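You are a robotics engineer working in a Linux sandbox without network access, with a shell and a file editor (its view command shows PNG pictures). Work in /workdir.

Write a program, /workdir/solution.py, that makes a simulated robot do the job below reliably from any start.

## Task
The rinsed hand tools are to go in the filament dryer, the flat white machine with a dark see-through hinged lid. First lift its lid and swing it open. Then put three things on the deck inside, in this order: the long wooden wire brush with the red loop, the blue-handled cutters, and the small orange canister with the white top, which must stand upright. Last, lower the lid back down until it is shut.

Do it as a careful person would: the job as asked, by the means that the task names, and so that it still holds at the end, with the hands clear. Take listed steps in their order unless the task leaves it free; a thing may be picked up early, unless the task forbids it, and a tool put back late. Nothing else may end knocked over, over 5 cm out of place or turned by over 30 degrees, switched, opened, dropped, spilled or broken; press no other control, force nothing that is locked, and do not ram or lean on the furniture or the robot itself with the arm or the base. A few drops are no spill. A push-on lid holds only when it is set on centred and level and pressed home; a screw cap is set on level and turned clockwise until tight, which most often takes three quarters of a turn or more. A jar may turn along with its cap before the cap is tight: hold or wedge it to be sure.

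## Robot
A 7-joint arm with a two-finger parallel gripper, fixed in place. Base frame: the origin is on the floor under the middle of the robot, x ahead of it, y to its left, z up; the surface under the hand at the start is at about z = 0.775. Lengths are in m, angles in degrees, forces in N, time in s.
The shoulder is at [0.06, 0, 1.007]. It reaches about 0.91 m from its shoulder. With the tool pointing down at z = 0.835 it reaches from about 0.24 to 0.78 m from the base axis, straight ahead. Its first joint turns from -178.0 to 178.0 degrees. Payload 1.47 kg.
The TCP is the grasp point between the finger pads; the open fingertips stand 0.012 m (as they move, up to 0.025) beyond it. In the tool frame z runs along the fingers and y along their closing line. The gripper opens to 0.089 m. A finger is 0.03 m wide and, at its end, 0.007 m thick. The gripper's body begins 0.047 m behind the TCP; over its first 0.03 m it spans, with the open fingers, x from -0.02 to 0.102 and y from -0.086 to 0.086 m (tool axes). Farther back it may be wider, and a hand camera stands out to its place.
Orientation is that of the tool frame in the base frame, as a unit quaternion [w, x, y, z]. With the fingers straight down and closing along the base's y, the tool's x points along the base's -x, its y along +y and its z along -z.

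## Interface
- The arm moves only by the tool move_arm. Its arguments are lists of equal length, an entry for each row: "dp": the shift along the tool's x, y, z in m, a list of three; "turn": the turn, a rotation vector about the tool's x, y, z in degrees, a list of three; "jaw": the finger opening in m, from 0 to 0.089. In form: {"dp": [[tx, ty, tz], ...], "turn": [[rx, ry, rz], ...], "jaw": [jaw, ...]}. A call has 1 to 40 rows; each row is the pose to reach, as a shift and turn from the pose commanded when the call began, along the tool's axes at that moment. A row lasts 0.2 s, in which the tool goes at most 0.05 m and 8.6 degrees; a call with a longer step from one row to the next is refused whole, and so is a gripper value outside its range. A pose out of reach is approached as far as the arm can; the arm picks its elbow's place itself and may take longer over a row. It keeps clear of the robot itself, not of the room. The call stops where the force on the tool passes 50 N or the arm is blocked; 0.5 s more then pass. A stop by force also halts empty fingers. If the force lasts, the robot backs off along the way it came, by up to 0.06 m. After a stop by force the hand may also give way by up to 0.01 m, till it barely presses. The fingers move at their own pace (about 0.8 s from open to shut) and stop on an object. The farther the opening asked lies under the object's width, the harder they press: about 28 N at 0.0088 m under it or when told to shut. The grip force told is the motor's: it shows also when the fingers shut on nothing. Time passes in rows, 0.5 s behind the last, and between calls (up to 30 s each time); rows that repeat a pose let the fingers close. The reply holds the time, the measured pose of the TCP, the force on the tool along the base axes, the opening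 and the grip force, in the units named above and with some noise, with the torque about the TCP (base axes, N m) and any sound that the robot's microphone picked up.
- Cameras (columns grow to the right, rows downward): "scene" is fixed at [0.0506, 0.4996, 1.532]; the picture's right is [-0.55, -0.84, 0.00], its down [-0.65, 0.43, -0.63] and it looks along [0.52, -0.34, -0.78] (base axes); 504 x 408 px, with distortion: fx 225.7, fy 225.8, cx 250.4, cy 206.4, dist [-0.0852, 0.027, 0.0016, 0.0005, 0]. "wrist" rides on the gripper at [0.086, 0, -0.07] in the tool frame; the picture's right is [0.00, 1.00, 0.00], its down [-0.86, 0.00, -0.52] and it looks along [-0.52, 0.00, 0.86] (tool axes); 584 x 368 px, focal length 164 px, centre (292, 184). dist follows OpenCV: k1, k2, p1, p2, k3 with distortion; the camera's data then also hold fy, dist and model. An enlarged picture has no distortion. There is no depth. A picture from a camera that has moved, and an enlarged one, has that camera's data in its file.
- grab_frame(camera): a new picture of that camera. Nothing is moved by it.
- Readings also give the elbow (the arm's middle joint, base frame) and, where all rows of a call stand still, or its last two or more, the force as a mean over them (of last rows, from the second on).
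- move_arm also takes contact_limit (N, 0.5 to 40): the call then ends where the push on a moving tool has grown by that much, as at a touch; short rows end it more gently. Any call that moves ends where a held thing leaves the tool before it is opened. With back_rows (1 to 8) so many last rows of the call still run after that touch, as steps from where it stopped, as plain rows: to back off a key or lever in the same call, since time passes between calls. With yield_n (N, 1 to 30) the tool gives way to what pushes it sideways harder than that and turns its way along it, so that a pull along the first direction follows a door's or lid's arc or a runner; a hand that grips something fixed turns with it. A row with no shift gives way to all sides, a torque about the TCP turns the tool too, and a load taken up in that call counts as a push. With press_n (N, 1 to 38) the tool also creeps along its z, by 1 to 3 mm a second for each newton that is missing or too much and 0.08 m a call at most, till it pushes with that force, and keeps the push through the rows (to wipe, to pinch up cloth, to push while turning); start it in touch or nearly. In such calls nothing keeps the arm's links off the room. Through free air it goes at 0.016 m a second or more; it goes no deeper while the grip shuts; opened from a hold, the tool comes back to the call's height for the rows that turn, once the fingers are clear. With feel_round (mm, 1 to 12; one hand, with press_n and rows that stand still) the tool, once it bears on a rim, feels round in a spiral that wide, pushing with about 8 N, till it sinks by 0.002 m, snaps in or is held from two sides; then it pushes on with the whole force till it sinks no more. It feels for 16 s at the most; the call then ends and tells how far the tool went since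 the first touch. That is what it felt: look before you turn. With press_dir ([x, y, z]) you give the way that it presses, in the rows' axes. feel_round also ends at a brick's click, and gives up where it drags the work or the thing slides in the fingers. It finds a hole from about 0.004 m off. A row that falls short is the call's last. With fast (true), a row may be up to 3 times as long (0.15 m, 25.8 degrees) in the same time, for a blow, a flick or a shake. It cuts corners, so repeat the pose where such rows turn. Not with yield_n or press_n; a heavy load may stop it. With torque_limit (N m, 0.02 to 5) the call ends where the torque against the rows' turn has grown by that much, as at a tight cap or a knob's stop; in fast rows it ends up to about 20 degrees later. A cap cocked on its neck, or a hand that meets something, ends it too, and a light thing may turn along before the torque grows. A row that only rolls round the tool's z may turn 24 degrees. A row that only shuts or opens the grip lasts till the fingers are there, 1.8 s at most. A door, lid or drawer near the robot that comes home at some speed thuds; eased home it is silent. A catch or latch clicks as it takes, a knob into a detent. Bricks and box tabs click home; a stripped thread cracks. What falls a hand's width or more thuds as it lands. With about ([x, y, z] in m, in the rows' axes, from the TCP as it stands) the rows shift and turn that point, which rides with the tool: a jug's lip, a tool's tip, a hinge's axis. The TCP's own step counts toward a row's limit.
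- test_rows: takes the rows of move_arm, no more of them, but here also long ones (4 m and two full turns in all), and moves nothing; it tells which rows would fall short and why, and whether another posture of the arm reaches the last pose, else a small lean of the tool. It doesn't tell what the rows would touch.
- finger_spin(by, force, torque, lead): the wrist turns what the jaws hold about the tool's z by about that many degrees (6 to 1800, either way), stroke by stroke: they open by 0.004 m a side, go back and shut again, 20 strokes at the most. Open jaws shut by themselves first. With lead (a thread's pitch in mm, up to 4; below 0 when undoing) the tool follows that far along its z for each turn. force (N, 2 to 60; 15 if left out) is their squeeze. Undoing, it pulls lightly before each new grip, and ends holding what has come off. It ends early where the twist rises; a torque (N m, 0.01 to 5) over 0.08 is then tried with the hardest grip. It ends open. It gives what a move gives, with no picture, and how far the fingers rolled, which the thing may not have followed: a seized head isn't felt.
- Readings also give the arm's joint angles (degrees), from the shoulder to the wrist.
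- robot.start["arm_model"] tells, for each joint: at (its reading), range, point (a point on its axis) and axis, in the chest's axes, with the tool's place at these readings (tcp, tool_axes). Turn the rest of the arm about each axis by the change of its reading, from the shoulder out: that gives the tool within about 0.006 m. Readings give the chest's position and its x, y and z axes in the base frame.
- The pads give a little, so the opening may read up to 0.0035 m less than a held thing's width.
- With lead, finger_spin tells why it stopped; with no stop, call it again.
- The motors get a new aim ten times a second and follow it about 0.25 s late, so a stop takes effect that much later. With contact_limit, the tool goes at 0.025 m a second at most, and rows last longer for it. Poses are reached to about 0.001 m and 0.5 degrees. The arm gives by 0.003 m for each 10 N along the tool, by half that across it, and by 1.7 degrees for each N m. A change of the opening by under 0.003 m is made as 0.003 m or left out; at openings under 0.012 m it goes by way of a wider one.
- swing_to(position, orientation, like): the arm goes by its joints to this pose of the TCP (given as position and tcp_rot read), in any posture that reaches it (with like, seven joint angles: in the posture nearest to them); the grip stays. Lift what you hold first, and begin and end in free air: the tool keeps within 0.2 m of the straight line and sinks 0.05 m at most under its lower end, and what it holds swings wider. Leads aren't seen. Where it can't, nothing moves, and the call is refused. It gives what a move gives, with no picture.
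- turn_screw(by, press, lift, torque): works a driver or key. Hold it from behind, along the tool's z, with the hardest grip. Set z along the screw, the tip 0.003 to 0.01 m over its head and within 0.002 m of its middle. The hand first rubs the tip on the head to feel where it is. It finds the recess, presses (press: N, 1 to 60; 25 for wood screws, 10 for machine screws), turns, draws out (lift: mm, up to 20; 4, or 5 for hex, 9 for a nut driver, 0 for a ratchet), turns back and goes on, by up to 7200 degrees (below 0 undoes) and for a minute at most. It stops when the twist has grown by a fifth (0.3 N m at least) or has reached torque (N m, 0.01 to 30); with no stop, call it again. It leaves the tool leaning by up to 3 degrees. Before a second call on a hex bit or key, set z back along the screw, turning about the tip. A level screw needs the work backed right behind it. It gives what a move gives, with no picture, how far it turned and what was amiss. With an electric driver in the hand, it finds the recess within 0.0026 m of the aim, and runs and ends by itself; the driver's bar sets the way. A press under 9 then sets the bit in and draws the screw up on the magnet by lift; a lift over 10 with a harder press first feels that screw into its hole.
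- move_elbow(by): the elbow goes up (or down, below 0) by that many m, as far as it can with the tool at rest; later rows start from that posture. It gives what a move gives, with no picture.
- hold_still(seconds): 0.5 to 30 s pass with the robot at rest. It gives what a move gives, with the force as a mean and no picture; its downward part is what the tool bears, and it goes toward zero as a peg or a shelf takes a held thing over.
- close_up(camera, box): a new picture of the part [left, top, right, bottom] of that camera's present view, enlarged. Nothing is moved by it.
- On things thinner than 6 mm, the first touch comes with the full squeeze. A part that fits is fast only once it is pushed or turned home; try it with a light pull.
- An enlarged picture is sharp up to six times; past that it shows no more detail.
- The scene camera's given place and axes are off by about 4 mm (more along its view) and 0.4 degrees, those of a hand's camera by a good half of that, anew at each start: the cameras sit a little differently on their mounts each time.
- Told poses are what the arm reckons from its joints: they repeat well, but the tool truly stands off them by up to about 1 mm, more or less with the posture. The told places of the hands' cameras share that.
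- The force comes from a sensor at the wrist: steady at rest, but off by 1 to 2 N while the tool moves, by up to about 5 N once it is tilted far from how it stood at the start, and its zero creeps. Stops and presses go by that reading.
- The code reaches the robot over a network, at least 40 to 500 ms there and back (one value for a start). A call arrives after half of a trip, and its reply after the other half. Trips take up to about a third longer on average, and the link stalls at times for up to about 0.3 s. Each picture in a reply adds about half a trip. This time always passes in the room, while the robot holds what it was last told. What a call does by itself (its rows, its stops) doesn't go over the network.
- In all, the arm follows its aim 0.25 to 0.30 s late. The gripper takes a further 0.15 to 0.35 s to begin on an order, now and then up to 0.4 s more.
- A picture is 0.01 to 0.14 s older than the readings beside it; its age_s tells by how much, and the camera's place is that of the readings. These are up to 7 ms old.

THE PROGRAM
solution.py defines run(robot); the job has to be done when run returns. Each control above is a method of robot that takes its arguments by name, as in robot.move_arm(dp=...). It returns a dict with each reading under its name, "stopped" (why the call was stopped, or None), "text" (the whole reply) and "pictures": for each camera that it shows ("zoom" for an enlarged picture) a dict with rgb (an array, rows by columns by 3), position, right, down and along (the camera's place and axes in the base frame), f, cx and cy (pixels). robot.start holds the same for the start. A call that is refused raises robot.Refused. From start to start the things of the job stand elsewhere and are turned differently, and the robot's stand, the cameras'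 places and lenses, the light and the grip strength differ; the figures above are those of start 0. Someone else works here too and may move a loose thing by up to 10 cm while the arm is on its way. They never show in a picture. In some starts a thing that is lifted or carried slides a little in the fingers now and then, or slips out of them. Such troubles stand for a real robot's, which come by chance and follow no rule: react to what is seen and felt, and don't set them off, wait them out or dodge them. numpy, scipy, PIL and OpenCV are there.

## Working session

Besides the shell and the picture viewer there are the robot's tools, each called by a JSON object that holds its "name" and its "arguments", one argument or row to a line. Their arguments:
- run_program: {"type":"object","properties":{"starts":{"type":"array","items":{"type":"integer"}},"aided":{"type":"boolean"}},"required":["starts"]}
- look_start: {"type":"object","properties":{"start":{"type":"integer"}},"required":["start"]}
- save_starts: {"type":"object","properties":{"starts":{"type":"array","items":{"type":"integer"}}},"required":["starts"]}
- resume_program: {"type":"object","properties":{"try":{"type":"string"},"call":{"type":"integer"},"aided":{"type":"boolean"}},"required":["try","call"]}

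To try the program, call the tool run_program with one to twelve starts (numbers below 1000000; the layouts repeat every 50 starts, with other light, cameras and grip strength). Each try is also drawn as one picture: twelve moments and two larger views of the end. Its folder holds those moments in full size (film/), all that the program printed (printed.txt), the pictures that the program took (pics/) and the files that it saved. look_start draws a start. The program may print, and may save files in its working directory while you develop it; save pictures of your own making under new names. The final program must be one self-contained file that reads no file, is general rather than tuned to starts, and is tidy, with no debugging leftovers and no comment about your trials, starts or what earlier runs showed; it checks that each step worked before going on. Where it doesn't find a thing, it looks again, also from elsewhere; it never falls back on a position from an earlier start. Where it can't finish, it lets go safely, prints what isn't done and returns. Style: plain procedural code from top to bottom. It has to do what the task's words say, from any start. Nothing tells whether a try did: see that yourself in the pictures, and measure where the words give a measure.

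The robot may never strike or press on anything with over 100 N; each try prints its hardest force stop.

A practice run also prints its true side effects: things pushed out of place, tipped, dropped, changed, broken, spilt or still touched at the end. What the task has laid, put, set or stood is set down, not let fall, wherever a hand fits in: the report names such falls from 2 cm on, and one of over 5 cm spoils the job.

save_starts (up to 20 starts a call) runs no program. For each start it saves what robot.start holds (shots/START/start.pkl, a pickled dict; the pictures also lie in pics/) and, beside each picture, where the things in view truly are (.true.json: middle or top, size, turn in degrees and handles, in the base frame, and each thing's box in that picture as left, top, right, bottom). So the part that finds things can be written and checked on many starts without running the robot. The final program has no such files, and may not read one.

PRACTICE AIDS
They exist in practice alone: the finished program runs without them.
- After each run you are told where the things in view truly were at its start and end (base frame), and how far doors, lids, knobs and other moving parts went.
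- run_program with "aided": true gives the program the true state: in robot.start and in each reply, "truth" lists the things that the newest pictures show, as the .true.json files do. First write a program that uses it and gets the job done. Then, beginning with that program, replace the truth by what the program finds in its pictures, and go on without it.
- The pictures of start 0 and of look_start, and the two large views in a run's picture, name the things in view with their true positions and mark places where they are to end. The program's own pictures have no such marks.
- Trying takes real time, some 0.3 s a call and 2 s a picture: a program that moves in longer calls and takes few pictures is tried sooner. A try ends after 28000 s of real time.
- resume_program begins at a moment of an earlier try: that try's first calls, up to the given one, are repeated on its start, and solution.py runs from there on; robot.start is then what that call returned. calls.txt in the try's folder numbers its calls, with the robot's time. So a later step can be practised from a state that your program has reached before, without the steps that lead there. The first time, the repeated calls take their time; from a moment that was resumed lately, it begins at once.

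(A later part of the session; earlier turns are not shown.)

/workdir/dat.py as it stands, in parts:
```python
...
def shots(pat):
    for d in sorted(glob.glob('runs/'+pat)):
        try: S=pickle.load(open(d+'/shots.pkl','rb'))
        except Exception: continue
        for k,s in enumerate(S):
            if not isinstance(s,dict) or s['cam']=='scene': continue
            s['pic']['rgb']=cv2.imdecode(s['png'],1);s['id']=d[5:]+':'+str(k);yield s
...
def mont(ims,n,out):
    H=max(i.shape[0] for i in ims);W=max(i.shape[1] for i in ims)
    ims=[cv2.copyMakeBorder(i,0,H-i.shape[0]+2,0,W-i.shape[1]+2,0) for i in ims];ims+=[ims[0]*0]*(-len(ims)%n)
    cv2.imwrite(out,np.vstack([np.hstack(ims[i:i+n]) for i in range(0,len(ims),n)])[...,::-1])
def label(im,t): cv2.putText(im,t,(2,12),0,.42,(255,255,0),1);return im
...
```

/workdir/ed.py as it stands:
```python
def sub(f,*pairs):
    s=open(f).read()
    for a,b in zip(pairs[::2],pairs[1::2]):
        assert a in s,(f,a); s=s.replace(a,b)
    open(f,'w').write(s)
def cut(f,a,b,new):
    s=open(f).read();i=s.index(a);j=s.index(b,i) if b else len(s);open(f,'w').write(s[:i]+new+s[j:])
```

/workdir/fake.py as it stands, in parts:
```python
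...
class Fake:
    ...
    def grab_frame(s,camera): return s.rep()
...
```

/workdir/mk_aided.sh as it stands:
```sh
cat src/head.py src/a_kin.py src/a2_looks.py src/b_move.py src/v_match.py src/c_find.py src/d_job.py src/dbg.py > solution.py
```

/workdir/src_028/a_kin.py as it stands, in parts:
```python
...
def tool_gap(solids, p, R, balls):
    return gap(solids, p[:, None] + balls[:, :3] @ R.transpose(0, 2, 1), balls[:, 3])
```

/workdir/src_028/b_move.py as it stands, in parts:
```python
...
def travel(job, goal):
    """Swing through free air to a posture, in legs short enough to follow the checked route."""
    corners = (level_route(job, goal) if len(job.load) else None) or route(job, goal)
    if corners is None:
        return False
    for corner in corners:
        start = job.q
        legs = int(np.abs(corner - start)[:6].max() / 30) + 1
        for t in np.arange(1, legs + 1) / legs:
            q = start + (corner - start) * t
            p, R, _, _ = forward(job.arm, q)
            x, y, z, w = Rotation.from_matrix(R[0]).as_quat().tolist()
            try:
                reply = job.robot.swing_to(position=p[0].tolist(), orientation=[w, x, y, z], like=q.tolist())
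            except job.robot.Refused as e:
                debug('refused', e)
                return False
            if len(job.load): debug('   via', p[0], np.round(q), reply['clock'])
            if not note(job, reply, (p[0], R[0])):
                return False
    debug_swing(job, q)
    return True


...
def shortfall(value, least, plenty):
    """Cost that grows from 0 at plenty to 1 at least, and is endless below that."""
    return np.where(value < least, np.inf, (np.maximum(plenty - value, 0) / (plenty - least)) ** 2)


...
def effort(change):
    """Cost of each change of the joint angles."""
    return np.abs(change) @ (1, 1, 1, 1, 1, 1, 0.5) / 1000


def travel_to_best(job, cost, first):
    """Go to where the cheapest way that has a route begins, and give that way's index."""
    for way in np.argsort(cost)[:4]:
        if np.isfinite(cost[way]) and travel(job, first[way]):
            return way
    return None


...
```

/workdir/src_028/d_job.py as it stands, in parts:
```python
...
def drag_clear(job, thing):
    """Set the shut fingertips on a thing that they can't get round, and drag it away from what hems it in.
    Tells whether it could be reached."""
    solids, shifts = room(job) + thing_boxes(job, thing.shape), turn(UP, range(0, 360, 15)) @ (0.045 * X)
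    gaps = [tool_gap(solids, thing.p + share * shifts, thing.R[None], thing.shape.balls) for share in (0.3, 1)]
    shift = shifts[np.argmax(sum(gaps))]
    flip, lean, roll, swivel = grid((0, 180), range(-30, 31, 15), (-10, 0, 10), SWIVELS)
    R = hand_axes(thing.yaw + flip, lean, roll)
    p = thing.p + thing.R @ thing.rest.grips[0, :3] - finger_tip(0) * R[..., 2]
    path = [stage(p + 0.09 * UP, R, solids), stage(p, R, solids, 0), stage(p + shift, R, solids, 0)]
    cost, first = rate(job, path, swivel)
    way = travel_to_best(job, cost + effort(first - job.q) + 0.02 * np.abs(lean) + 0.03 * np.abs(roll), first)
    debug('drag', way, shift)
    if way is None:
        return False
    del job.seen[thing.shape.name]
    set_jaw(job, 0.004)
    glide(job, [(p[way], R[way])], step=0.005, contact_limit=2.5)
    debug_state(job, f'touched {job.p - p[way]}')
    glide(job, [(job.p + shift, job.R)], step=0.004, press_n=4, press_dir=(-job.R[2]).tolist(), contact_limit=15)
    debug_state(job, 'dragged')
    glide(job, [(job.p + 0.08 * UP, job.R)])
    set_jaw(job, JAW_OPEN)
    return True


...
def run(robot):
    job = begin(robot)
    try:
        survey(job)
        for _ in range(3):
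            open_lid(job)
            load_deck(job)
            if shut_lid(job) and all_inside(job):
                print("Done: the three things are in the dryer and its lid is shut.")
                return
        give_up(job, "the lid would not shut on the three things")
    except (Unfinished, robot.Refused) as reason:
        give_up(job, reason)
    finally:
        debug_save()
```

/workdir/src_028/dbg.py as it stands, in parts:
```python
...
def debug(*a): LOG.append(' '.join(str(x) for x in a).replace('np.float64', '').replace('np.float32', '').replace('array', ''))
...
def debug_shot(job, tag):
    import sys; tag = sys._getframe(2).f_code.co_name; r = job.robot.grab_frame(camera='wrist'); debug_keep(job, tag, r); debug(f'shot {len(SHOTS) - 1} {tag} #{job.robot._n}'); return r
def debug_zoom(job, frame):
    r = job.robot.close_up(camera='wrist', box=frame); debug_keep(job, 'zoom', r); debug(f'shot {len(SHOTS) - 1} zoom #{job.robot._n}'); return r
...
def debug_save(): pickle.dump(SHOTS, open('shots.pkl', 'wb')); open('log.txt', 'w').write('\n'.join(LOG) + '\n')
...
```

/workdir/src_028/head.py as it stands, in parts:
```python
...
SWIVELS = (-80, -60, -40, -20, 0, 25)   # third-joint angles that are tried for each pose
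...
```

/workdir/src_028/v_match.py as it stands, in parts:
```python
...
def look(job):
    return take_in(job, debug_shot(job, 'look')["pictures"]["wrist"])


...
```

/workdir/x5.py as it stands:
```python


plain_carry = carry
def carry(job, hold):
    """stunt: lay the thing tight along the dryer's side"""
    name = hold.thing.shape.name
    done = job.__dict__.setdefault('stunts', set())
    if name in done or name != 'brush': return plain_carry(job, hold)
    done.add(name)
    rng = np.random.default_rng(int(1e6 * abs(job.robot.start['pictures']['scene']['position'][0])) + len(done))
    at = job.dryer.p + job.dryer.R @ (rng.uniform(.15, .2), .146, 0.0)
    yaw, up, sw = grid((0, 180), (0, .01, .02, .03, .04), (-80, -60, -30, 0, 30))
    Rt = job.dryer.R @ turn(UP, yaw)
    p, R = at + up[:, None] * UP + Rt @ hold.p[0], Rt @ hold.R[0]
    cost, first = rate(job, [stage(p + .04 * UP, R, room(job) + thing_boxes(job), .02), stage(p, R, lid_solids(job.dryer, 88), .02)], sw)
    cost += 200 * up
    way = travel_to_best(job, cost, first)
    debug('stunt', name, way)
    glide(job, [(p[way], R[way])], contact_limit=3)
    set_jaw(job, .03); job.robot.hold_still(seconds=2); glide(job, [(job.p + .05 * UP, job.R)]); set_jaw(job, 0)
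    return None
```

```bash
cd /workdir && sh lg.sh 029
```

```text
== runs/029_start105 Done: the three things are in the dryer and its lid is shut.
| H | bru 2,180,-10,5,0,0,-40 c4.4 w24 drawn21 low3 | bru 0,0,20,0,0,0,-40 c0.6 w16 stunt brush 25 | bru 2,180,0,-10,0,0,0 c10.0 w23 low-1 off6 wall25 | cut 3,0,-20,0,0,0,0 c1.6 w12 low0 off2 wall23 | can 3,0,20,0,0,0,-20 c0.6 w43 low-1 off0 wall44 | H lid1.0 lid0.7
== runs/029_start119 Done: the three things are in the dryer and its lid is shut.
| H | bru 2,0,10,0,0,0,-20 c4.1 w26 drawn24 low0 | bru 0,0,20,0,0,0,0 c0.4 w16 stunt brush 25 | bru 0,180,-20,-10,0,0,0 c5.2 | bru 3,180,-30,-10,0,0,0 c6.6 | bru 0,0,20,10,0,0,-80 c5.9 drag 112 [0.039  0.0225 0.    ] 238.1 #108 touched [-0.      0.0001  0.0 241.3 #109 dragged | p [0.5589, 0.0324,  | bru 0,180,-20,-10,0,0,0 c2.9 FAILED#118 z0.8351 force | bru 0,0,20,10,0,0,-80 c3.4 FAILED#132 z0.8346 force | bru 1,180,-20,-10,0,0,0 c3.7 FAILED#144 z0.8355 force drag 129 [0.0318 0.0318 0.    ] 351.8 #153 touched [-0.0008 -0.0003  0.0 355.0 #154 dragged | p [0.5745, 0.0545,  | bru 0,180,-20,-10,0,0,0 c1.4 w16 low-2 off0 wall28 | cut 3,0,-30,0,0,0,0 c1.6 w11 low-1 off3 wall26 | can 12,180,30,0,0,0,-40 c0.9 w44 low-2 off1 wall45 | H lid1.0 lid0.3
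== runs/029_start128 Not done (the brush could not be brought to the deck): brush
(can 0.63 tilt0 ERR 413mm 0deg) | H | bru 2,180,0,0,0,0,0 c4.0 w25 drawn23 low0 | bru 0,180,20,0,0,0,0 c0.3 w16 stunt brush 3 (bru 0.62 tilt109 ERR 30mm -154deg) (bru 0.66 tilt109 ERR 110mm 19deg) (bru 0.73 tilt109 ERR 103mm 16deg) no way to pick inf (bru 0.61 tilt109 ERR 31mm -154deg) (bru 0.62 tilt109 ERR 110mm 19deg) (bru 0.74 tilt109 ERR 111mm 17deg) no way to pick inf (bru 0.64 tilt109 ERR 32mm -155deg) (bru 0.63 tilt109 ERR 111mm 21deg) (bru 0.71 tilt109 ERR 104mm 17deg) no way to pick inf (bru 0.61 tilt109 ERR 108mm 24deg) (bru 0.63 tilt109 ERR 31mm -156deg) (bru 0.61 tilt109 ERR 109mm 21deg) (bru 0.72 tilt109 ERR 101mm 16deg) drag 109 [0.    0.045 0.   ] 256.6 #110 touched [-0.      0.0001  0.0 259.8 #111 dragged | p [0.3343, -0.3572, (bru 0.62 tilt109 ERR 106mm 24deg) (bru 0.68 tilt109 ERR 109mm 21deg) (bru 0.76 tilt109 ERR 109mm 18deg) no way to pick inf (bru 0.66 tilt109 ERR 110mm 20deg) (bru 0.73 tilt109 ERR 103mm 17deg) no way to pick inf (bru 0.60 tilt109 ERR 110mm 22deg) (bru 0.65 tilt109 ERR 109mm 23deg) (bru 0.75 tilt109 ERR 107mm 18deg) no way to pick inf (bru 0.62 tilt109 ERR 107mm 22deg) (bru 0.66 tilt109 ERR 107mm 22deg) (bru 0.75 tilt109 ERR 105mm 18deg) drag 108 [0.    0.045 0.   ] 354.0 #147 touched [-0.0007 -0.0001  0.0 357.2 #148 dragged | p [0.3299, -0.3608, no way to pick inf (bru 0.79 tilt64 ERR 10mm -5deg) no way to pick inf no way to pick inf drag 39 [0.    0.045 0.   ] 410.3 #165 touched [ 0.0001 -0.0001  0.0 413.4 #166 dragged | p [0.4539, -0.3532, no way to pick inf no way to pick inf no way to pick inf drag 39 [0.    0.045 0.   ] 460.1 #179 touched [-0.     -0.0003  0.0 463.3 #180 dragged | p [0.4536, -0.3514, no way to pick inf no way to pick inf no way to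 pick inf drag 39 [0.    0.045 0.   ] 511.3 #195 touched [-0.0001 -0.0003  0.0 514.5 #196 dragged | p [0.4546, -0.3526, no way to pick inf no way to pick inf
== runs/029_start182 Done: the three things are in the dryer and its lid is shut.
| H | can 7,0,20,0,0,0,-20 c5.7 (can 0.57 tilt0 ERR 20mm 0deg) | can 5,0,20,0,0,0,0 c5.5 w43 low0 | bru 2,0,30,0,0,-15,-60 c5.4 w26 drawn24 low0 | bru 0,0,30,0,0,0,-20 c0.6 w16 stunt brush 25 | bru 3,180,-30,-10,0,0,0 c6.0 | bru 3,0,30,10,0,0,0 c6.5 | bru 3,180,-30,-10,0,0,0 c7.3 drag 110 [-0.0435 -0.0116  0.    ] 308.6 #147 touched [ 0.0008 -0.0003  0.0 311.6 #148 dragged | p [0.345, 0.3873, 0 | bru 0,180,-20,-10,0,0,0 c1.6 w16 low-2 off4 wall30 | cut 3,0,10,0,0,0,0 c1.5 w12 low-2 off3 wall18 | can 10,180,40,0,0,0,0 c1.0 w43 low0 off1 wall43 | H lid1.0 lid0.3
```

```bash
cd /workdir && grep -E "^shot|canister" runs/029_start128/log.txt | head -12 | cut -c1-170; echo; grep -E "^shot|canister" runs/029_start182/log.txt | head -24 | cut -c1-170; python3 - <<'E'
from dat import *
a=list(shots('029_start128'));b=list(shots('029_start182'))
import re
print([(i,s['tag']) for i,s in enumerate(a)][:30])
mont([label(s['pic']['rgb'].copy(),s['id']) for s in (a[3],a[4],b[6],b[7],a[12],a[13])],2,'v/z.png')
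E
```

```text
shot 1 view_shut_dryer #3
shot 2 view_shut_dryer #5
shot 3 overview #8
   canister 0.61 rest 0 at [ 0.169  0.327 -0.026] yaw 0 | true [ 0.1712  0.3281 -0.026 ] tilt 0 ERR 3mm 0deg
shot 4 zoom #9
   canister 0.92 rest 0 at [ 0.1692  0.3272 -0.026 ] yaw 0 | true [ 0.1712  0.3281 -0.026 ] tilt 0 ERR 2mm 0deg
shot 5 overview #12
   canister 0.63 rest 0 at [ 0.2734 -0.0722  0.029 ] yaw 0 | true [ 0.1712  0.3281 -0.026 ] tilt 0 ERR 413mm 0deg
shot 6 zoom #13
   canister none | true [ 0.1712  0.3281 -0.026 ] tilt 0
shot 7 overview #15
   canister none | true [ 0.1712  0.3281 -0.026 ] tilt 0

shot 1 view_shut_dryer #5
shot 2 view_shut_dryer #7
shot 3 overview #10
   canister 1.00 rest 0 at [ 0.336   0.3307 -0.026 ] yaw 0 | true [ 0.3342  0.3311 -0.026 ] tilt 0 ERR 2mm 0deg
shot 4 overview #12
   canister 0.92 rest 0 at [ 0.3338  0.3297 -0.026 ] yaw 0 | true [ 0.3342  0.3311 -0.026 ] tilt 0 ERR 2mm 0deg
shot 5 look_at_deck #33
   canister none | true [ 0.3342  0.3304 -0.026 ] tilt 0
pick canister [  7.   0.  20.   0.   0.   0. -20.] [ 76.3019  42.7736 -20.      78.4189  29.4094  44.8641 -38.6757] 0.08 5.731572127206309
shot 6 sight #36
   canister 0.57 rest 0 at [ 0.3055  0.3738 -0.026 ] yaw 0 | true [ 0.286   0.3698 -0.026 ] tilt 0 ERR 20mm 0deg
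shot 7 zoom #37
   canister none | true [ 0.286   0.3698 -0.026 ] tilt 0
shot 8 overview #39
   canister 0.98 rest 0 at [ 0.2855  0.3702 -0.026 ] yaw 0 | true [ 0.286   0.3698 -0.026 ] tilt 0 ERR 1mm 0deg
pick canister [ 5.  0. 20.  0.  0.  0.  0.] [68.9404 34.0038  0.     91.3532 -5.3203 34.9901 12.7725] 0.08 5.548152153600634
shot 9 sight #42
   canister 1.00 rest 0 at [ 0.2855  0.3697 -0.026 ] yaw 0 | true [ 0.286   0.3698 -0.026 ] tilt 0 ERR 1mm 0deg
shot 10 glance_at_deck #56
shot 11 overview #63
   canister 0.98 rest 0 at [ 0.1239  0.2665 -0.026 ] yaw 0 | true [ 0.123   0.2667 -0.026 ] tilt 0 ERR 1mm 0deg
shot 12 sight #68
shot 13 overview #81
   canister 0.95 rest 0 at [ 0.1208  0.2664 -0.026 ] yaw 0 | true [ 0.123   0.2667 -0.026 ] tilt 0 ERR 2mm 0deg
[(0, 'start'), (1, 'view_shut_dryer'), (2, 'view_shut_dryer'), (3, 'overview'), (4, 'zoom'), (5, 'overview'), (6, 'zoom'), (7, 'overview'), (8, 'zoom'), (9, 'overview'), (10, 'zoom'), (11, 'overview'), (12, 'overview'), (13, 'look_at_deck'), (14, 'sight'), (15, 'overview'), (16, 'sight'), (17, 'overview'), (18, 'zoom'), (19, 'overview'), (20, 'zoom'), (21, 'overview'), (22, 'zoom'), (23, 'overview'), (24, 'zoom'), (25, 'overview'), (26, 'zoom'), (27, 'overview'), (28, 'zoom'), (29, 'overview')]
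```

View /workdir/v/z.png

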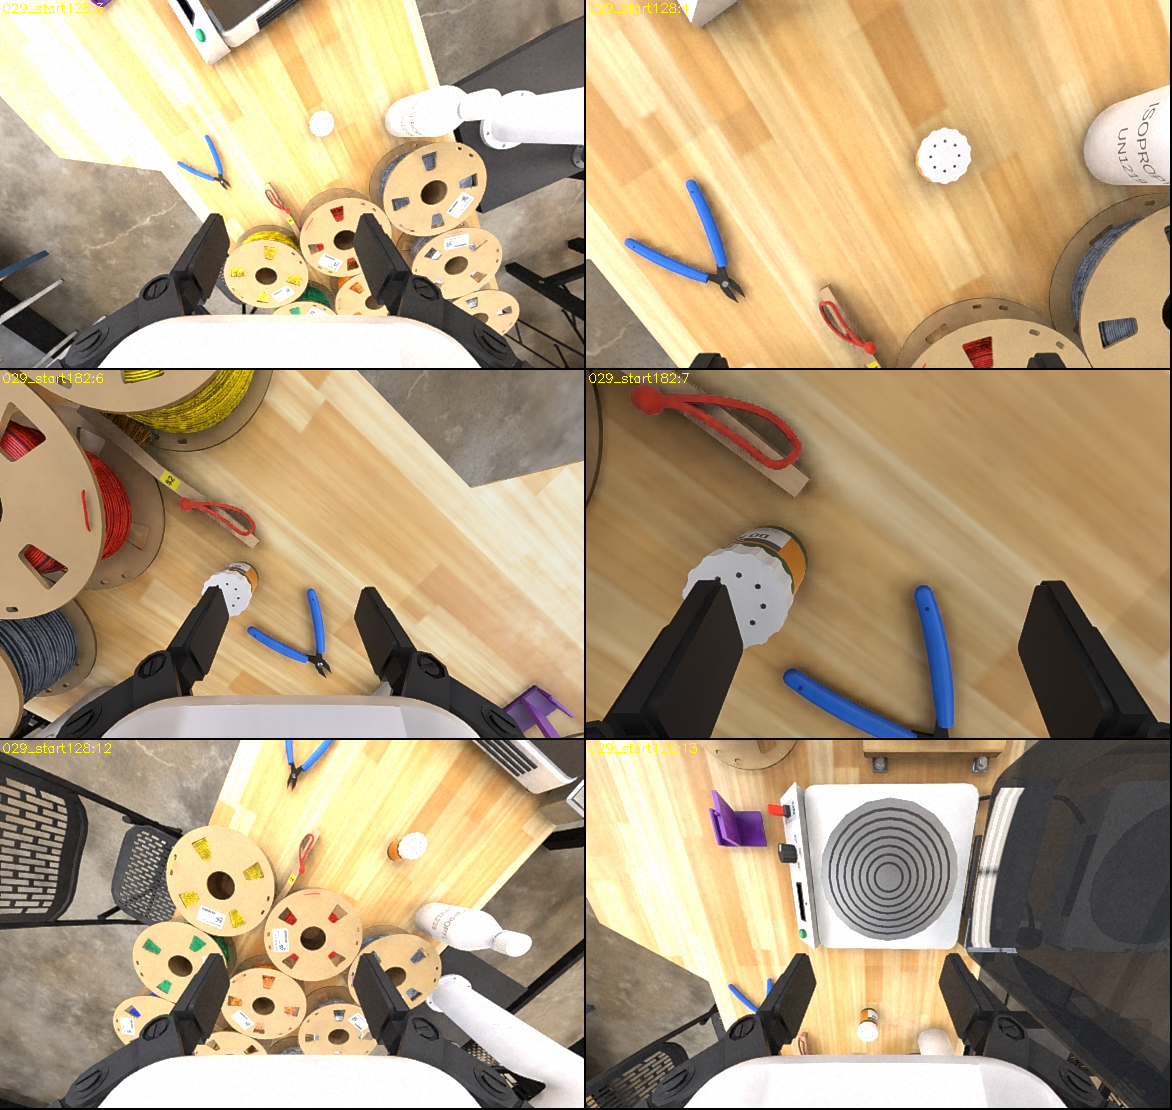

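```bash
cd /workdir && awk '/^stunt/{f=1} f' runs/029_start128/log.txt | grep -E "^shot|brush|touched|dragged" | cut -c1-210 | sed -n '1,14p;95,125p'; python3 - <<'E'
from dat import *
a=list(shots('029_start128'))
mont([label(s['pic']['rgb'].copy(),s['id']) for s in (a[17],a[18],a[-3],a[-1])],2,'v/z.png')
E
```

```text
stunt brush 3
shot 17 overview #84
   brush none | true [ 0.1551  0.1361 -0.038 ] tilt 109
shot 18 zoom #85
   brush 0.62 rest 2 at [ 0.1358  0.159  -0.03  ] yaw 10 | true [ 0.1551  0.1361 -0.038 ] tilt 109 ERR 30mm -154deg
shot 19 overview #87
   brush 0.66 rest 2 at [ 0.0457  0.128  -0.03  ] yaw -177 | true [ 0.1551  0.1361 -0.038 ] tilt 109 ERR 110mm 19deg
shot 20 zoom #88
   brush 0.73 rest 2 at [ 0.0518  0.1325 -0.03  ] yaw -180 | true [ 0.1551  0.1361 -0.038 ] tilt 109 ERR 103mm 16deg
shot 21 overview #90
   brush none | true [ 0.1551  0.1361 -0.038 ] tilt 109
shot 22 zoom #91
   brush 0.61 rest 2 at [ 0.1351  0.1592 -0.03  ] yaw 10 | true [ 0.1551  0.1361 -0.038 ] tilt 109 ERR 31mm -154deg
shot 23 overview #93
   brush 0.70 rest 3 at [ 0.1565  0.139  -0.042 ] yaw 2 | true [ 0.1547  0.1479 -0.042 ] tilt 64 ERR 9mm -4deg
shot 60 zoom #190
   brush 0.75 rest 3 at [ 0.1581  0.1397 -0.042 ] yaw 1 | true [ 0.1547  0.1479 -0.042 ] tilt 64 ERR 9mm -5deg
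shot 61 overview #192
   brush 0.74 rest 3 at [ 0.1569  0.1389 -0.042 ] yaw 1 | true [ 0.1547  0.1479 -0.042 ] tilt 64 ERR 9mm -5deg
 511.3 #195 touched [-0.0001 -0.0003  0.0298] | p [0.4546, -0.3979, 0.839] F [0.5, 0.5, 0.5] w 0.0032 q [-26, 23, -18, 113, 0, 38, -43] lid 76.4 [0.284, -0.54, 0.827] stopped in row 14: the force on the tool ch
 514.5 #196 dragged | p [0.4546, -0.3526, 0.8179] F [0.5, 0.4, 0.3] w 0.0032 q [-22, 20, -18, 121, -2, 34, -38] lid 76.4 [0.284, -0.54, 0.827] 
shot 62 overview #201
   brush 0.76 rest 3 at [ 0.1561  0.139  -0.042 ] yaw 1 | true [ 0.1547  0.1479 -0.042 ] tilt 64 ERR 9mm -5deg
shot 63 overview #203
   brush 0.73 rest 3 at [ 0.1567  0.1398 -0.042 ] yaw 2 | true [ 0.1547  0.1479 -0.042 ] tilt 64 ERR 8mm -4deg
```

View /workdir/v/z.png

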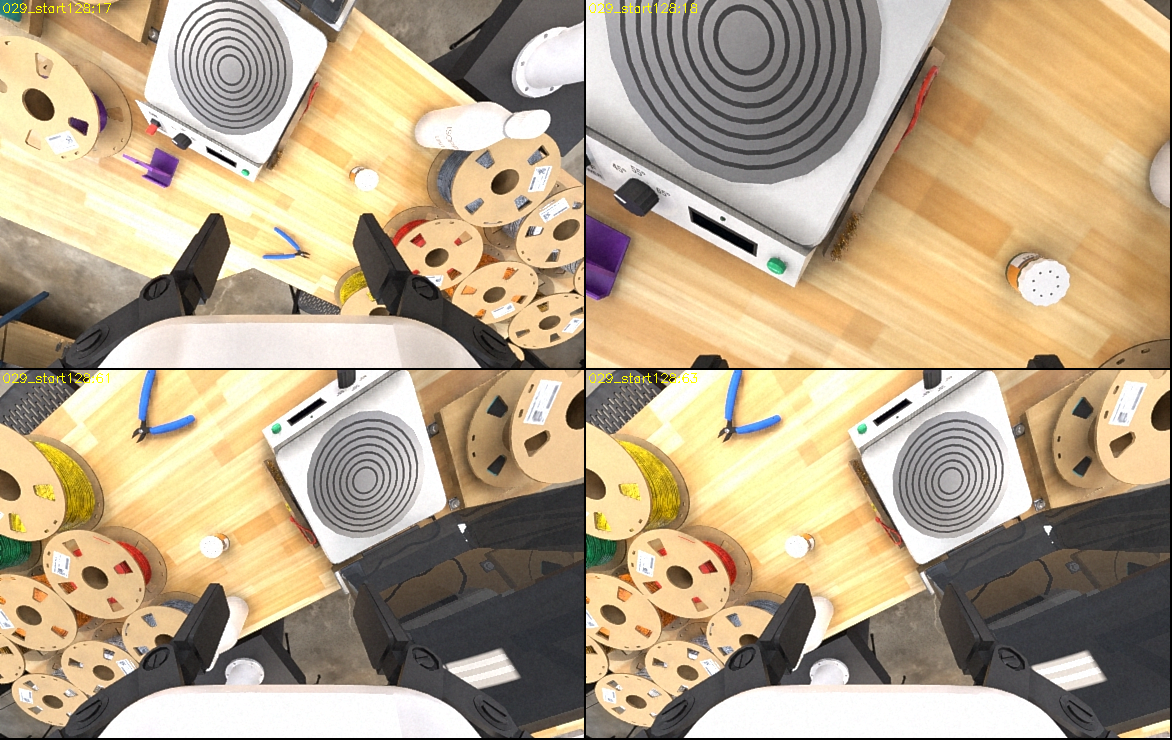

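```bash
cd /workdir && python3 - <<'E'
from ed import *
sub('src/d_job.py','range(-30, 31, 15), (-10, 0, 10), SWIVELS)','range(-30, 31, 15), range(-30, 31, 10), SWIVELS)',
'''    way = travel_to_best(job, cost + effort(first - job.q) + 0.02 * np.abs(lean) + 0.03 * np.abs(roll), first)
''','''    cost += 4 * shortfall(tool_gap(solids, p, R, np.array([(0, 0, -0.005, 0.017)])), -0.012, 0.012)
    cost += effort(first - job.q) + 0.02 * np.abs(lean) + 0.03 * np.abs(roll)
    way = travel_to_best(job, cost, first)
''',"debug('drag', way, shift)","debug('drag', way, way is not None and (lean[way], roll[way]), shift)")
E
sh mk_exp.sh x5.py; python3 -c "import solution"
```

```text
(no output)
```

{"name": "run_program", "arguments": {
  "starts": [128,119,178],
  "aided": true
}}

```text
start 128: the program ran to its end; ended at 455 s after 211 calls; force stops 0; side effects: none; picture: runs/030_start128/film.png
truly, at the start (base frame, m): filament dryer lid middle [0.42, -0.54, 0.888], turned to -0.0 degrees (shut 0.0, open 100.0); brass brush middle [0.623, -0.056, 0.788], turned 0.0 degrees; flush cutters middle [0.738, -0.249, 0.78], turned 9.0 degrees; spent desiccant canister middle [0.456, -0.215, 0.801], turned -73.0 degrees; isopropyl bottle cap middle [0.293, -0.138, 0.928], turned 91.0 degrees; filament dryer plug middle [0.24, -0.44, 0.83], turned -6.0 degrees; isopropyl bottle middle [0.293, -0.138, 0.854], turned 91.0 degrees
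truly, at the end (base frame, m): filament dryer lid middle [0.42, -0.54, 0.888], turned to -0.0 degrees (shut 0.0, open 100.0); filament dryer middle [0.435, -0.54, 0.808], turned 90.0 degrees; filament dryer heat dial middle [0.573, -0.575, 0.824], turned to 0.0 degrees (shut 0.0, open 120.0); filament dryer plug middle [0.24, -0.44, 0.83], turned -6.0 degrees; filament dryer power switch middle [0.58, -0.634, 0.822], turned to -0.0 degrees (shut 0.0, open 44.0); filament dryer cord middle [0.24, -0.587, 0.79]; untrimmed phone stand middle [0.67, -0.62, 0.815], turned 90.0 degrees; isopropyl bottle cap middle [0.293, -0.138, 0.928], turned 91.0 degrees
truly, parts that move: filament dryer lid turns from 0 (shut) to 100 (open) degrees: -0 at the start, -0 to 89.4 on the way, -0 at the end; filament dryer heat dial turns from 0 (shut) to 120 (open) degrees: 0 at the start, 0 to 0 on the way, 0 at the end; filament dryer power switch turns from 0 (shut) to 44 (open) degrees: -0 at the start, -0 to -0 on the way, -0 at the end; flush cutters handle turns from 0 (shut) to 19 (open) degrees: -0 at the start, -0 to -0 on the way, -0 at the end; filament dryer start button slides from 0 (shut) to 4 (open) mm: -0 at the start, -0 to -0 on the way, -0 at the end; spool winder crank turns from 0 (shut) to 360 (open) degrees: -0 at the start, -0 to -0 on the way, -0 at the end; winder take up turntable turns from 0 (shut) to 360 (open) degrees: -0 at the start, -0 to -0 on the way, -0 at the end
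Done: the three things are in the dryer and its lid is shut.

start 119: the program ran to its end; ended at 355 s after 172 calls; force stops 0; side effects: none; picture: runs/030_start119/film.png
truly, at the start (base frame, m): filament dryer lid middle [0.47, -0.14, 0.888], turned to -0.0 degrees (shut 0.0, open 100.0); brass brush middle [0.673, 0.344, 0.788], turned 0.0 degrees; flush cutters middle [0.389, 0.126, 0.78], turned -114.0 degrees; spent desiccant canister middle [0.799, 0.057, 0.801], turned 71.0 degrees
truly, at the end (base frame, m): filament dryer lid middle [0.47, -0.14, 0.888], turned to -0.0 degrees (shut 0.0, open 100.0); filament dryer middle [0.484, -0.14, 0.808], turned 90.0 degrees; filament dryer heat dial middle [0.623, -0.175, 0.824], turned to 0.0 degrees (shut 0.0, open 120.0); filament dryer power switch middle [0.63, -0.234, 0.822], turned to -0.0 degrees (shut 0.0, open 44.0); filament dryer plug middle [0.29, -0.04, 0.83], turned -6.0 degrees; untrimmed phone stand middle [0.72, -0.22, 0.815], turned 90.0 degrees; filament dryer cord middle [0.29, -0.187, 0.79]
truly, parts that move: filament dryer lid turns from 0 (shut) to 100 (open) degrees: -0 at the start, -0 to 89.1 on the way, -0 at the end; filament dryer heat dial turns from 0 (shut) to 120 (open) degrees: 0 at the start, 0 to 0 on the way, 0 at the end; filament dryer power switch turns from 0 (shut) to 44 (open) degrees: -0 at the start, -0 to -0 on the way, -0 at the end; winder take up turntable turns from 0 (shut) to 360 (open) degrees: -0 at the start, -0 to -0 on the way, -0 at the end; spool winder crank turns from 0 (shut) to 360 (open) degrees: -0 at the start, -0 to -0 on the way, -0 at the end; flush cutters handle turns from 0 (shut) to 19 (open)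 degrees: -0 at the start, -0 to -0 on the way, -0 at the end; filament dryer start button slides from 0 (shut) to 4 (open) mm: -0 at the start, -0 to -0 on the way, -0 at the end; winder supply turntable turns from 0 (shut) to 360 (open) degrees: 0 at the start, 0 to 0 on the way, 0 at the end
Done: the three things are in the dryer and its lid is shut.

start 178: the program ran to its end; ended at 557 s after 229 calls; force stops 0; side effects: none; picture: runs/030_start178/film.png
truly, at the start (base frame, m): filament dryer lid middle [0.42, -0.54, 0.888], turned to -0.0 degrees (shut 0.0, open 100.0); brass brush middle [0.623, -0.056, 0.788], turned 0.0 degrees; flush cutters middle [0.738, -0.249, 0.78], turned 9.0 degrees; spent desiccant canister middle [0.456, -0.215, 0.801], turned -73.0 degrees; isopropyl bottle cap middle [0.293, -0.138, 0.928], turned 91.0 degrees; filament dryer plug middle [0.24, -0.44, 0.83], turned -6.0 degrees; isopropyl bottle middle [0.293, -0.138, 0.854], turned 91.0 degrees
truly, at the end (base frame, m): filament dryer lid middle [0.419, -0.541, 0.888], turned to -0.0 degrees (shut 0.0, open 100.0); filament dryer middle [0.434, -0.541, 0.808], turned 90.0 degrees; filament dryer heat dial middle [0.573, -0.575, 0.824], turned to 0.0 degrees (shut 0.0, open 120.0); filament dryer power switch middle [0.58, -0.634, 0.822], turned to -0.0 degrees (shut 0.0, open 44.0); filament dryer plug middle [0.24, -0.44, 0.83], turned -6.0 degrees; filament dryer cord middle [0.24, -0.587, 0.79]; untrimmed phone stand middle [0.67, -0.62, 0.815], turned 90.0 degrees; isopropyl bottle cap middle [0.293, -0.138, 0.928], turned 91.0 degrees
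truly, parts that move: filament dryer lid turns from 0 (shut) to 100 (open) degrees: -0 at the start, -0 to 89.7 on the way, -0 at the end; filament dryer heat dial turns from 0 (shut) to 120 (open) degrees: 0 at the start, 0 to 0 on the way, 0 at the end; filament dryer power switch turns from 0 (shut) to 44 (open) degrees: -0 at the start, -0 to -0 on the way, -0 at the end; flush cutters handle turns from 0 (shut) to 19 (open) degrees: -0 at the start, -0 to -0 on the way, -0 at the end; filament dryer start button slides from 0 (shut) to 4 (open) mm: -0 at the start, -0 to -0 on the way, -0 at the end; spool winder crank turns from 0 (shut) to 360 (open) degrees: -0 at the start, -0 to -0 on the way, -0 at the end; winder take up turntable turns from 0 (shut) to 360 (open) degrees: -0 at the start, -0 to -0 on the way, -0 at the end
Done: the three things are in the dryer and its lid is shut.
```

```bash
cd /workdir && sh lg.sh 030; grep -hE "touched" runs/030*/log.txt | cut -c1-70
```

```text
== runs/030_start119 Done: the three things are in the dryer and its lid is shut.
| H | bru 2,0,10,0,0,0,-20 c4.1 w26 drawn24 low0 | bru 0,0,20,0,0,0,0 c0.4 w16 stunt brush 25 | bru 0,180,-30,-10,0,0,0 c1.2 w16 low-1 off2 wall32 | cut 3,0,-20,-5,0,0,0 c2.0 w11 low0 off2 wall19 | can 12,180,30,0,0,0,-40 c0.8 | can 13,180,20,0,0,0,-40 c0.7 w44 low-2 off1 wall55 | H lid1.0 lid0.3
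== runs/030_start128 Done: the three things are in the dryer and its lid is shut.
| H | bru 2,180,0,0,0,0,0 c4.0 w25 drawn23 low0 | bru 0,180,20,0,0,0,0 c0.3 w16 stunt brush 3 | bru 0,0,20,-10,0,0,0 c6.9 w16 low2 | bru 3,180,60,0,0,0,0 c3.5 w30 turn over ((0.019861403300880976), (5.48 259.4 #116 turned [ 0.0006 -0.0003  0.01 | bru 0,0,-30,-5,0,0,0 c0.6 w16 low-1 off0 wall31 | cut 3,180,10,0,0,0,0 c1.4 w12 low-2 off0 wall20 | can 3,180,50,0,0,0,0 c1.2 w43 low0 off0 wall53 | H lid1.0 lid0.1
== runs/030_start178 Done: the three things are in the dryer and its lid is shut.
| H | bru 2,180,0,0,0,0,0 c4.0 w24 drawn22 low0 | bru 0,180,20,0,0,0,0 c0.3 w16 stunt brush 3 | bru 0,180,20,10,0,0,-20 c5.2 | bru 1,180,20,10,0,0,0 c4.1 | bru 0,0,-20,-10,0,0,0 c4.2 drag 322 ((0.0), (10.0)) [0.    0.045 0. 264.8 #103 touched [0.001  0.0006 0.006  268.0 #104 dragged | p [0.4705, -0.3423, | bru 0,180,20,10,0,0,-20 c3.0 | bru 0,0,-20,-10,0,0,0 c3.7 w16 low0 off1 wall31 | cut 3,180,10,0,0,0,0 c1.3 w0 FAILED#147 z0.8022 | cut 3,0,-10,0,0,0,0 c1.5 w11 low3 off3 wall17 | can 3,180,50,0,0,0,0 c1.2 w44 NOTCARRIED#184 z0.8911 left | can 2,180,50,0,0,0,0 c1.2 w44 low0 off2 wall54 | H lid1.0 lid1.0
 264.8 #103 touched [0.001  0.0006 0.006 ] | p [0.4706, -0.3859, 0.813
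```

```bash
cd /workdir && rm -rf src_030; cp -r src src_030; cat > mk_final.py <<'E'
import re
s=''.join(open(f'src/{n}.py').read() for n in 'head a_kin a2_looks b_move v_match c_find d_job'.split())
s=s.replace("debug_shot(job, 'look')",'job.robot.grab_frame(camera="wrist")').replace('debug_zoom(job, frame)','job.robot.close_up(camera="wrist", box=frame)')
s=s.replace('Refused as e:','Refused:').replace('    finally:\n        debug_save()\n','')
s='\n'.join(l for l in s.split('\n') if not re.match(r'\s*(if len\(job.load\): )?debug',l))
assert 'debug' not in s
open('final.py','w').write(s)
E
python3 mk_final.py; wc final.py; awk 'length>108{print FNR": "length}' final.py | wc -l; awk 'length>100' final.py | wc -l; python3 -m pyflakes final.py 2>&1 | head -3; python3 -m black --version 2>&1 | head -1; awk 'length>108{print FNR": "$0}' final.py; python3 - <<'E'
import ast,re,collections
s=open('/workdir/final.py').read();t=ast.parse(s)
c=collections.Counter(re.findall(r'[A-Za-z_]\w*',s))
for n in t.body:
    names=[n.name] if isinstance(n,(ast.FunctionDef,ast.ClassDef)) else [x.id for x in ast.walk(n) if isinstance(x,ast.Name) and isinstance(x.ctx,ast.Store)] if isinstance(n,ast.Assign) else []
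    for x in names:
        if c[x]<2: print('unused',x)
    if isinstance(n,ast.FunctionDef):
        st={x.id for x in ast.walk(n) if isinstance(x,ast.Name) and isinstance(x.ctx,ast.Store)}|{a.arg for a in n.args.args};ld={x.id for x in ast.walk(n) if isinstance(x,ast.Name) and isinstance(x.ctx,ast.Load)}
        if st-ld-{'_'}: print(n.name,st-ld)
E
```

```text
 1491  9487 73623 final.py
68
151
python3.13: No module named pyflakes
python3.13: No module named black
146:               for a, b in ((0.2, 0), (0.15, 0), (0.1, -0.02), (0.05, -0.04), (0, -0.045), (0, 0), (0, 0.03))]
155:         balls += [(0, side * 0.014, -0.13, 0.038), (0, side * 0.026, -0.1, 0.03), (0, side * 0.028, -0.072, 0.026),
156:                   (0, side * (0.028 + jaw / 2), -0.056, 0.016), (0, side * (0.009 + jaw / 2), -0.032, 0.012)]
215:     return [(x, side * y, 0) for x, y in ((0.019, 0.013), (0, 0.023), (-0.02, 0.0325), (-0.04, 0.0405), (-0.057, 0.046))]
238:     panel = [("green", 0.1, rings([0.003], -0.008, 5, 0.153, 0.098)), ("red", 0.1, patch((0.164, 0.168, 0.172), [-0.094], -0.008))]
239:     across, bar, grooves = np.linspace(-0.09, 0.09, 5), np.linspace(-0.04, 0.04, 7), np.linspace(0.059, 0.096, 4)
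240:     shut = [("dark", 0.25, patch(across, across, 0.077)), ("dark", 0.25, square(0.12, 0.077)), ("dark", -0.25, square(0.126, 0.077)),
254:     body = [rings([radius], z, 10) for radius, z in ((0.033, 0.015), (0.034, 0.06), (0.033, 0.1), (0.013, 0.155))]
259:     """The brush label up, label down (when the handle hides most of the loop), on its bristles and on its back."""
260:     outer = line([(-0.091, -0.011), (-0.086, -0.017), (-0.072, -0.019), (-0.056, -0.0156), (-0.047, -0.01)], 0.007, 0.005)
262:     around = line([(-0.04, 0.012), (-0.098, 0.008), (-0.098, -0.024), (-0.06, -0.027), (-0.008, -0.004), (-0.008, 0.022), (-0.03, 0.024)], 0.007, 0.012)
264:     up = [("red", 0.2, rings([0.004], 0.009, 6, -0.022, 0.011)), ("red", 0.35, np.vstack([outer, inner])), ("red", -0.6, around),
269:     down = [("red", 0.15, rings([0.002], 0.009, 6, -0.022, 0.014)), ("red", 0.25, outer), ("red", -0.6, around),
273:     on_bristles = [("red", 0.22, rings([0.002], 0.011, 6, -0.022, 0.011)), ("red", 0.28, loop), ("red", -0.6, loop + 0.009 * UP),
277:                    ("brass", -0.5, patch(np.linspace(0.054, 0.096, 5), [0], 0.02)), ("yellow", -1, back[8:11])]
278:     loop = np.vstack([line([(-0.093, 0.001), (-0.092, -0.006), (-0.08, -0.009), (-0.065, -0.005), (-0.05, 0.004)], 0.017, 0.005),
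280:     on_back = [("red", 0.18, rings([0.003], 0.005, 6, -0.022, 0.014)), ("red", 0.33, loop), ("red", -0.6, around + 0.007 * Y),
285:     return up, down, on_bristles, [(colour, weight, points @ turn(X, -64)) for colour, weight, points in on_back]
290:     inside, beside = ([handle + offset * Y for handle in handles for offset in (-far, far)] for far in (0.003, 0.0095))
296:     """The standing canister, told by its cap's outline or by the holes in it, the toppled and the upturned one."""
298:         return np.array([-0.0215 * heading(angle) + z * UP for z in heights for angle in range(-50, 51, 20)])
301:     by_outline = [("white", 0.68, cap), ("white", -1.05, rings([0.027], 0.026, 24)), ("speck", 0.32, holes[::2]), ("speck", -0.7, cap)]
302:     by_holes = [("white", 0.35, cap), ("speck", 0.65, holes[::2]), ("speck", -0.5, holes[1::2]), ("speck", -0.7, cap)]
304:     banded = [("band", 0.62, bands), ("band", -0.6, body), ("white", 0.25, arcs(0.0215)), ("white", -0.2, bands)]
318:     The wrong way up has a way to take it (grip, flip, lean) for righting it, or a way to lie that leads on."""
327:         name="brush", jaws=(0.046, 0.028), widths=(0.008, 0.038), rolls=range(-10, 11, 5), lean_cost=0.0002, rightings=6,
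332:                resting([label_down], turn(X, 168), 0.011, middle + [(-0.05, -0.002, 0, 0, 12, 4), head], righting=(3, 180, 60)),
333:                resting([on_bristles], turn(X, 90), 0.022, middle + [head], onward=resting([], turn(X, 55), 0.022, [])),
338:     grips = [(-0.012, side * 0.03, 0, skew - side * 25.5, skew, abs(skew) / 15) for side in (1, -1) for skew in (0, -24, 24)]
340:         name="cutters", jaws=(0.038, 0.024), widths=(0.005, 0.02), rolls=(-5, 0, 5), lean_cost=0.0006, rightings=np.inf,
351:         name="canister", jaws=(0.08, 0.06), widths=(0.036, 0.056), rolls=(0,), lean_cost=0.0003, rightings=np.inf,
352:         balls=np.array([(*0.012 * heading(yaw)[:2], z, 0.012) for yaw in range(0, 360, 60) for z in (-0.014, 0.014)]),
371:             ground = np.maximum(ground, (distance(column(solid), points) < 0) * (solid.centre[2] + solid.half[-1]))
376:     thing.leans = height[best] > 0.012 + rest.height + (deck_middle(job)[2] if over_dryer(job, thing.p) else BENCH)
448:                                    turn=[np.degrees(rotation_vector(job.R.T @ R)).tolist() for _, R in part],
495:         corners = np.concatenate([np.tile(job.q, (len(tries), 1, 1)), tries, np.tile(goal, (len(tries), 1, 1))], 1)
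496:         cost, lack = rate_routes(job, corners[:, :-1, None] + np.diff(corners, axis=1)[:, :, None] * t, goal)
518:     spins, bow, rise, hand_pace, elbow_pace = grid((spin, spin - np.copysign(360, spin)), np.arange(-6, 7) * 0.03,
561:                 reply = job.robot.swing_to(position=p[0].tolist(), orientation=[w, x, y, z], like=q.tolist())
627:     return travel_to_best(job, cost + effort(first - job.q) + 0.02 * np.abs(slant) + 0.01 * dip, first) is not None
645:             * ramp(light, darkest - 0.12, darkest) for name, (middle, width, least, darkest) in HUES.items()}
648:     maps["amber"] = ramp(vivid - 0.015 * np.abs(hue - 20), 0.32, 0.4) * ramp(hue, 15, 22) * ramp(light, 0.5, 0.7)
654:     maps["band"] = np.maximum(maps["speck"], maps["dark"]) * ramp(np.abs(hue - 112), 74, 64) * ramp(vivid, 0.12, 0.22)
671:     parts = [[(x, y, z) for x, z in ((0.026, -0.047), (-0.05, -0.04), (0.06, -0.072)) for y in (-0.09, 0.09)]]
673:                for out, z in ((0, finger_tip(jaw)), (0.009, finger_tip(jaw)), (-0.002, -0.05), (0.045, -0.05))]
731:         score = likeness(view, pattern, p + moves[:, :3], Rotation.from_rotvec(np.radians(moves[:, 3:])).as_matrix() @ R)
811:                              allowed=lambda places: ~over_dryer(job, places, 0.03) & (from_base(places) > 0.25)):
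849:             for rank, match in enumerate(matches(view, pattern, level, reach, 0.003, yaws, rest.axes, allowed=free)):
850:                 thing = lying(shape, rest, *match.p[:2], floor, 0 if rest.is_round else yaw_of(match.R @ rest.axes.T))
856:     best = max((thing for thing in found if thing.score > least), key=lambda thing: thing.score, default=None)
875:         now = find(job, look_closer(job, view, thing.p), thing.shape, thing.p, 0.13, now.score if now else 0.45) or now
1001:     cost += effort(first - job.q) + 0.015 * np.abs(ways[1]) + 0.02 * np.abs(ways[2]) + 0.5 * np.abs(ways[3] - 0.15)
1094:     beneath = [solid for other in earlier for solid in ball_solids(placed(other.shape.balls, other.p, other.R))]
1095:     return wall_gap(job, shape, p, R)[0] > 0.004 and tool_gap(beneath, p, R, shape.balls)[0] > -0.006 and not thing.leans
1115:     best = [np.argmin(np.where(kind == one, cost, np.inf)) for one in np.unique(kind[cost < cost.min() + 0.9])]
1135:         (hold_p,), (hold_R,) = hold_of(lying(thing.shape, rest, 0, 0, BENCH, 0), *np.c_[[*rest.righting, 0]])
1136:         taking = [stage(p + R @ hold_p + height * UP, R @ hold_R, solids, thing.shape.jaws[0]) for height in (0.075, 0)]
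1137:         cost += np.minimum(np.min([rate(job, taking, np.full(len(p), swivel))[0] for swivel in SWIVELS[::2]], 0), 8)
1157:     cost = (cost + spot_cost[spot] + (2 * effort(first - job.q) if len(job.load) else 0)).reshape(len(hold_p), -1)
1159:     return [SimpleNamespace(cost=cost.flat[k], q=first[k], p=p[k], R=R[k], spot=spot_p[spot[k]]) for k in best]
1204:         poses.append((end + (tilt @ (p - end)[..., None])[..., 0] - drawn * length * along + 0.007 * UP, tilt @ R))
1209:     """Ways (grip, flip, lean, roll, pitch, swing, swivel) to take a thing; to draw it out, by its near end."""
1223:     """Cost and first posture of each way to take the thing, counting in how well it can then be put down."""
1296:     gaps = [tool_gap(solids, thing.p + share * shifts, thing.R[None], thing.shape.balls) for share in (0.3, 1)]
1311:     glide(job, [(job.p + shift, job.R)], step=0.004, press_n=4, press_dir=(-job.R[2]).tolist(), contact_limit=15)
1367:     for slant, lean, height in zip((50, 50, 40, 30, 20, 10, 0), (-70, -70, -55, -40, -25, -10, 5), (0.04, 0, 0, 0, 0, 0, 0)):
1401:         cleared.seen = {name: kept for name, kept in job.seen.items() if all(kept is not other for other in others)}
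1475:     left = [f"{shape.name} not laid" for shape in job.shapes[job.laid:]] + ["lid not shut"] * int(job.lid > 1.2)
scan {'score', '_'}
unused run
```

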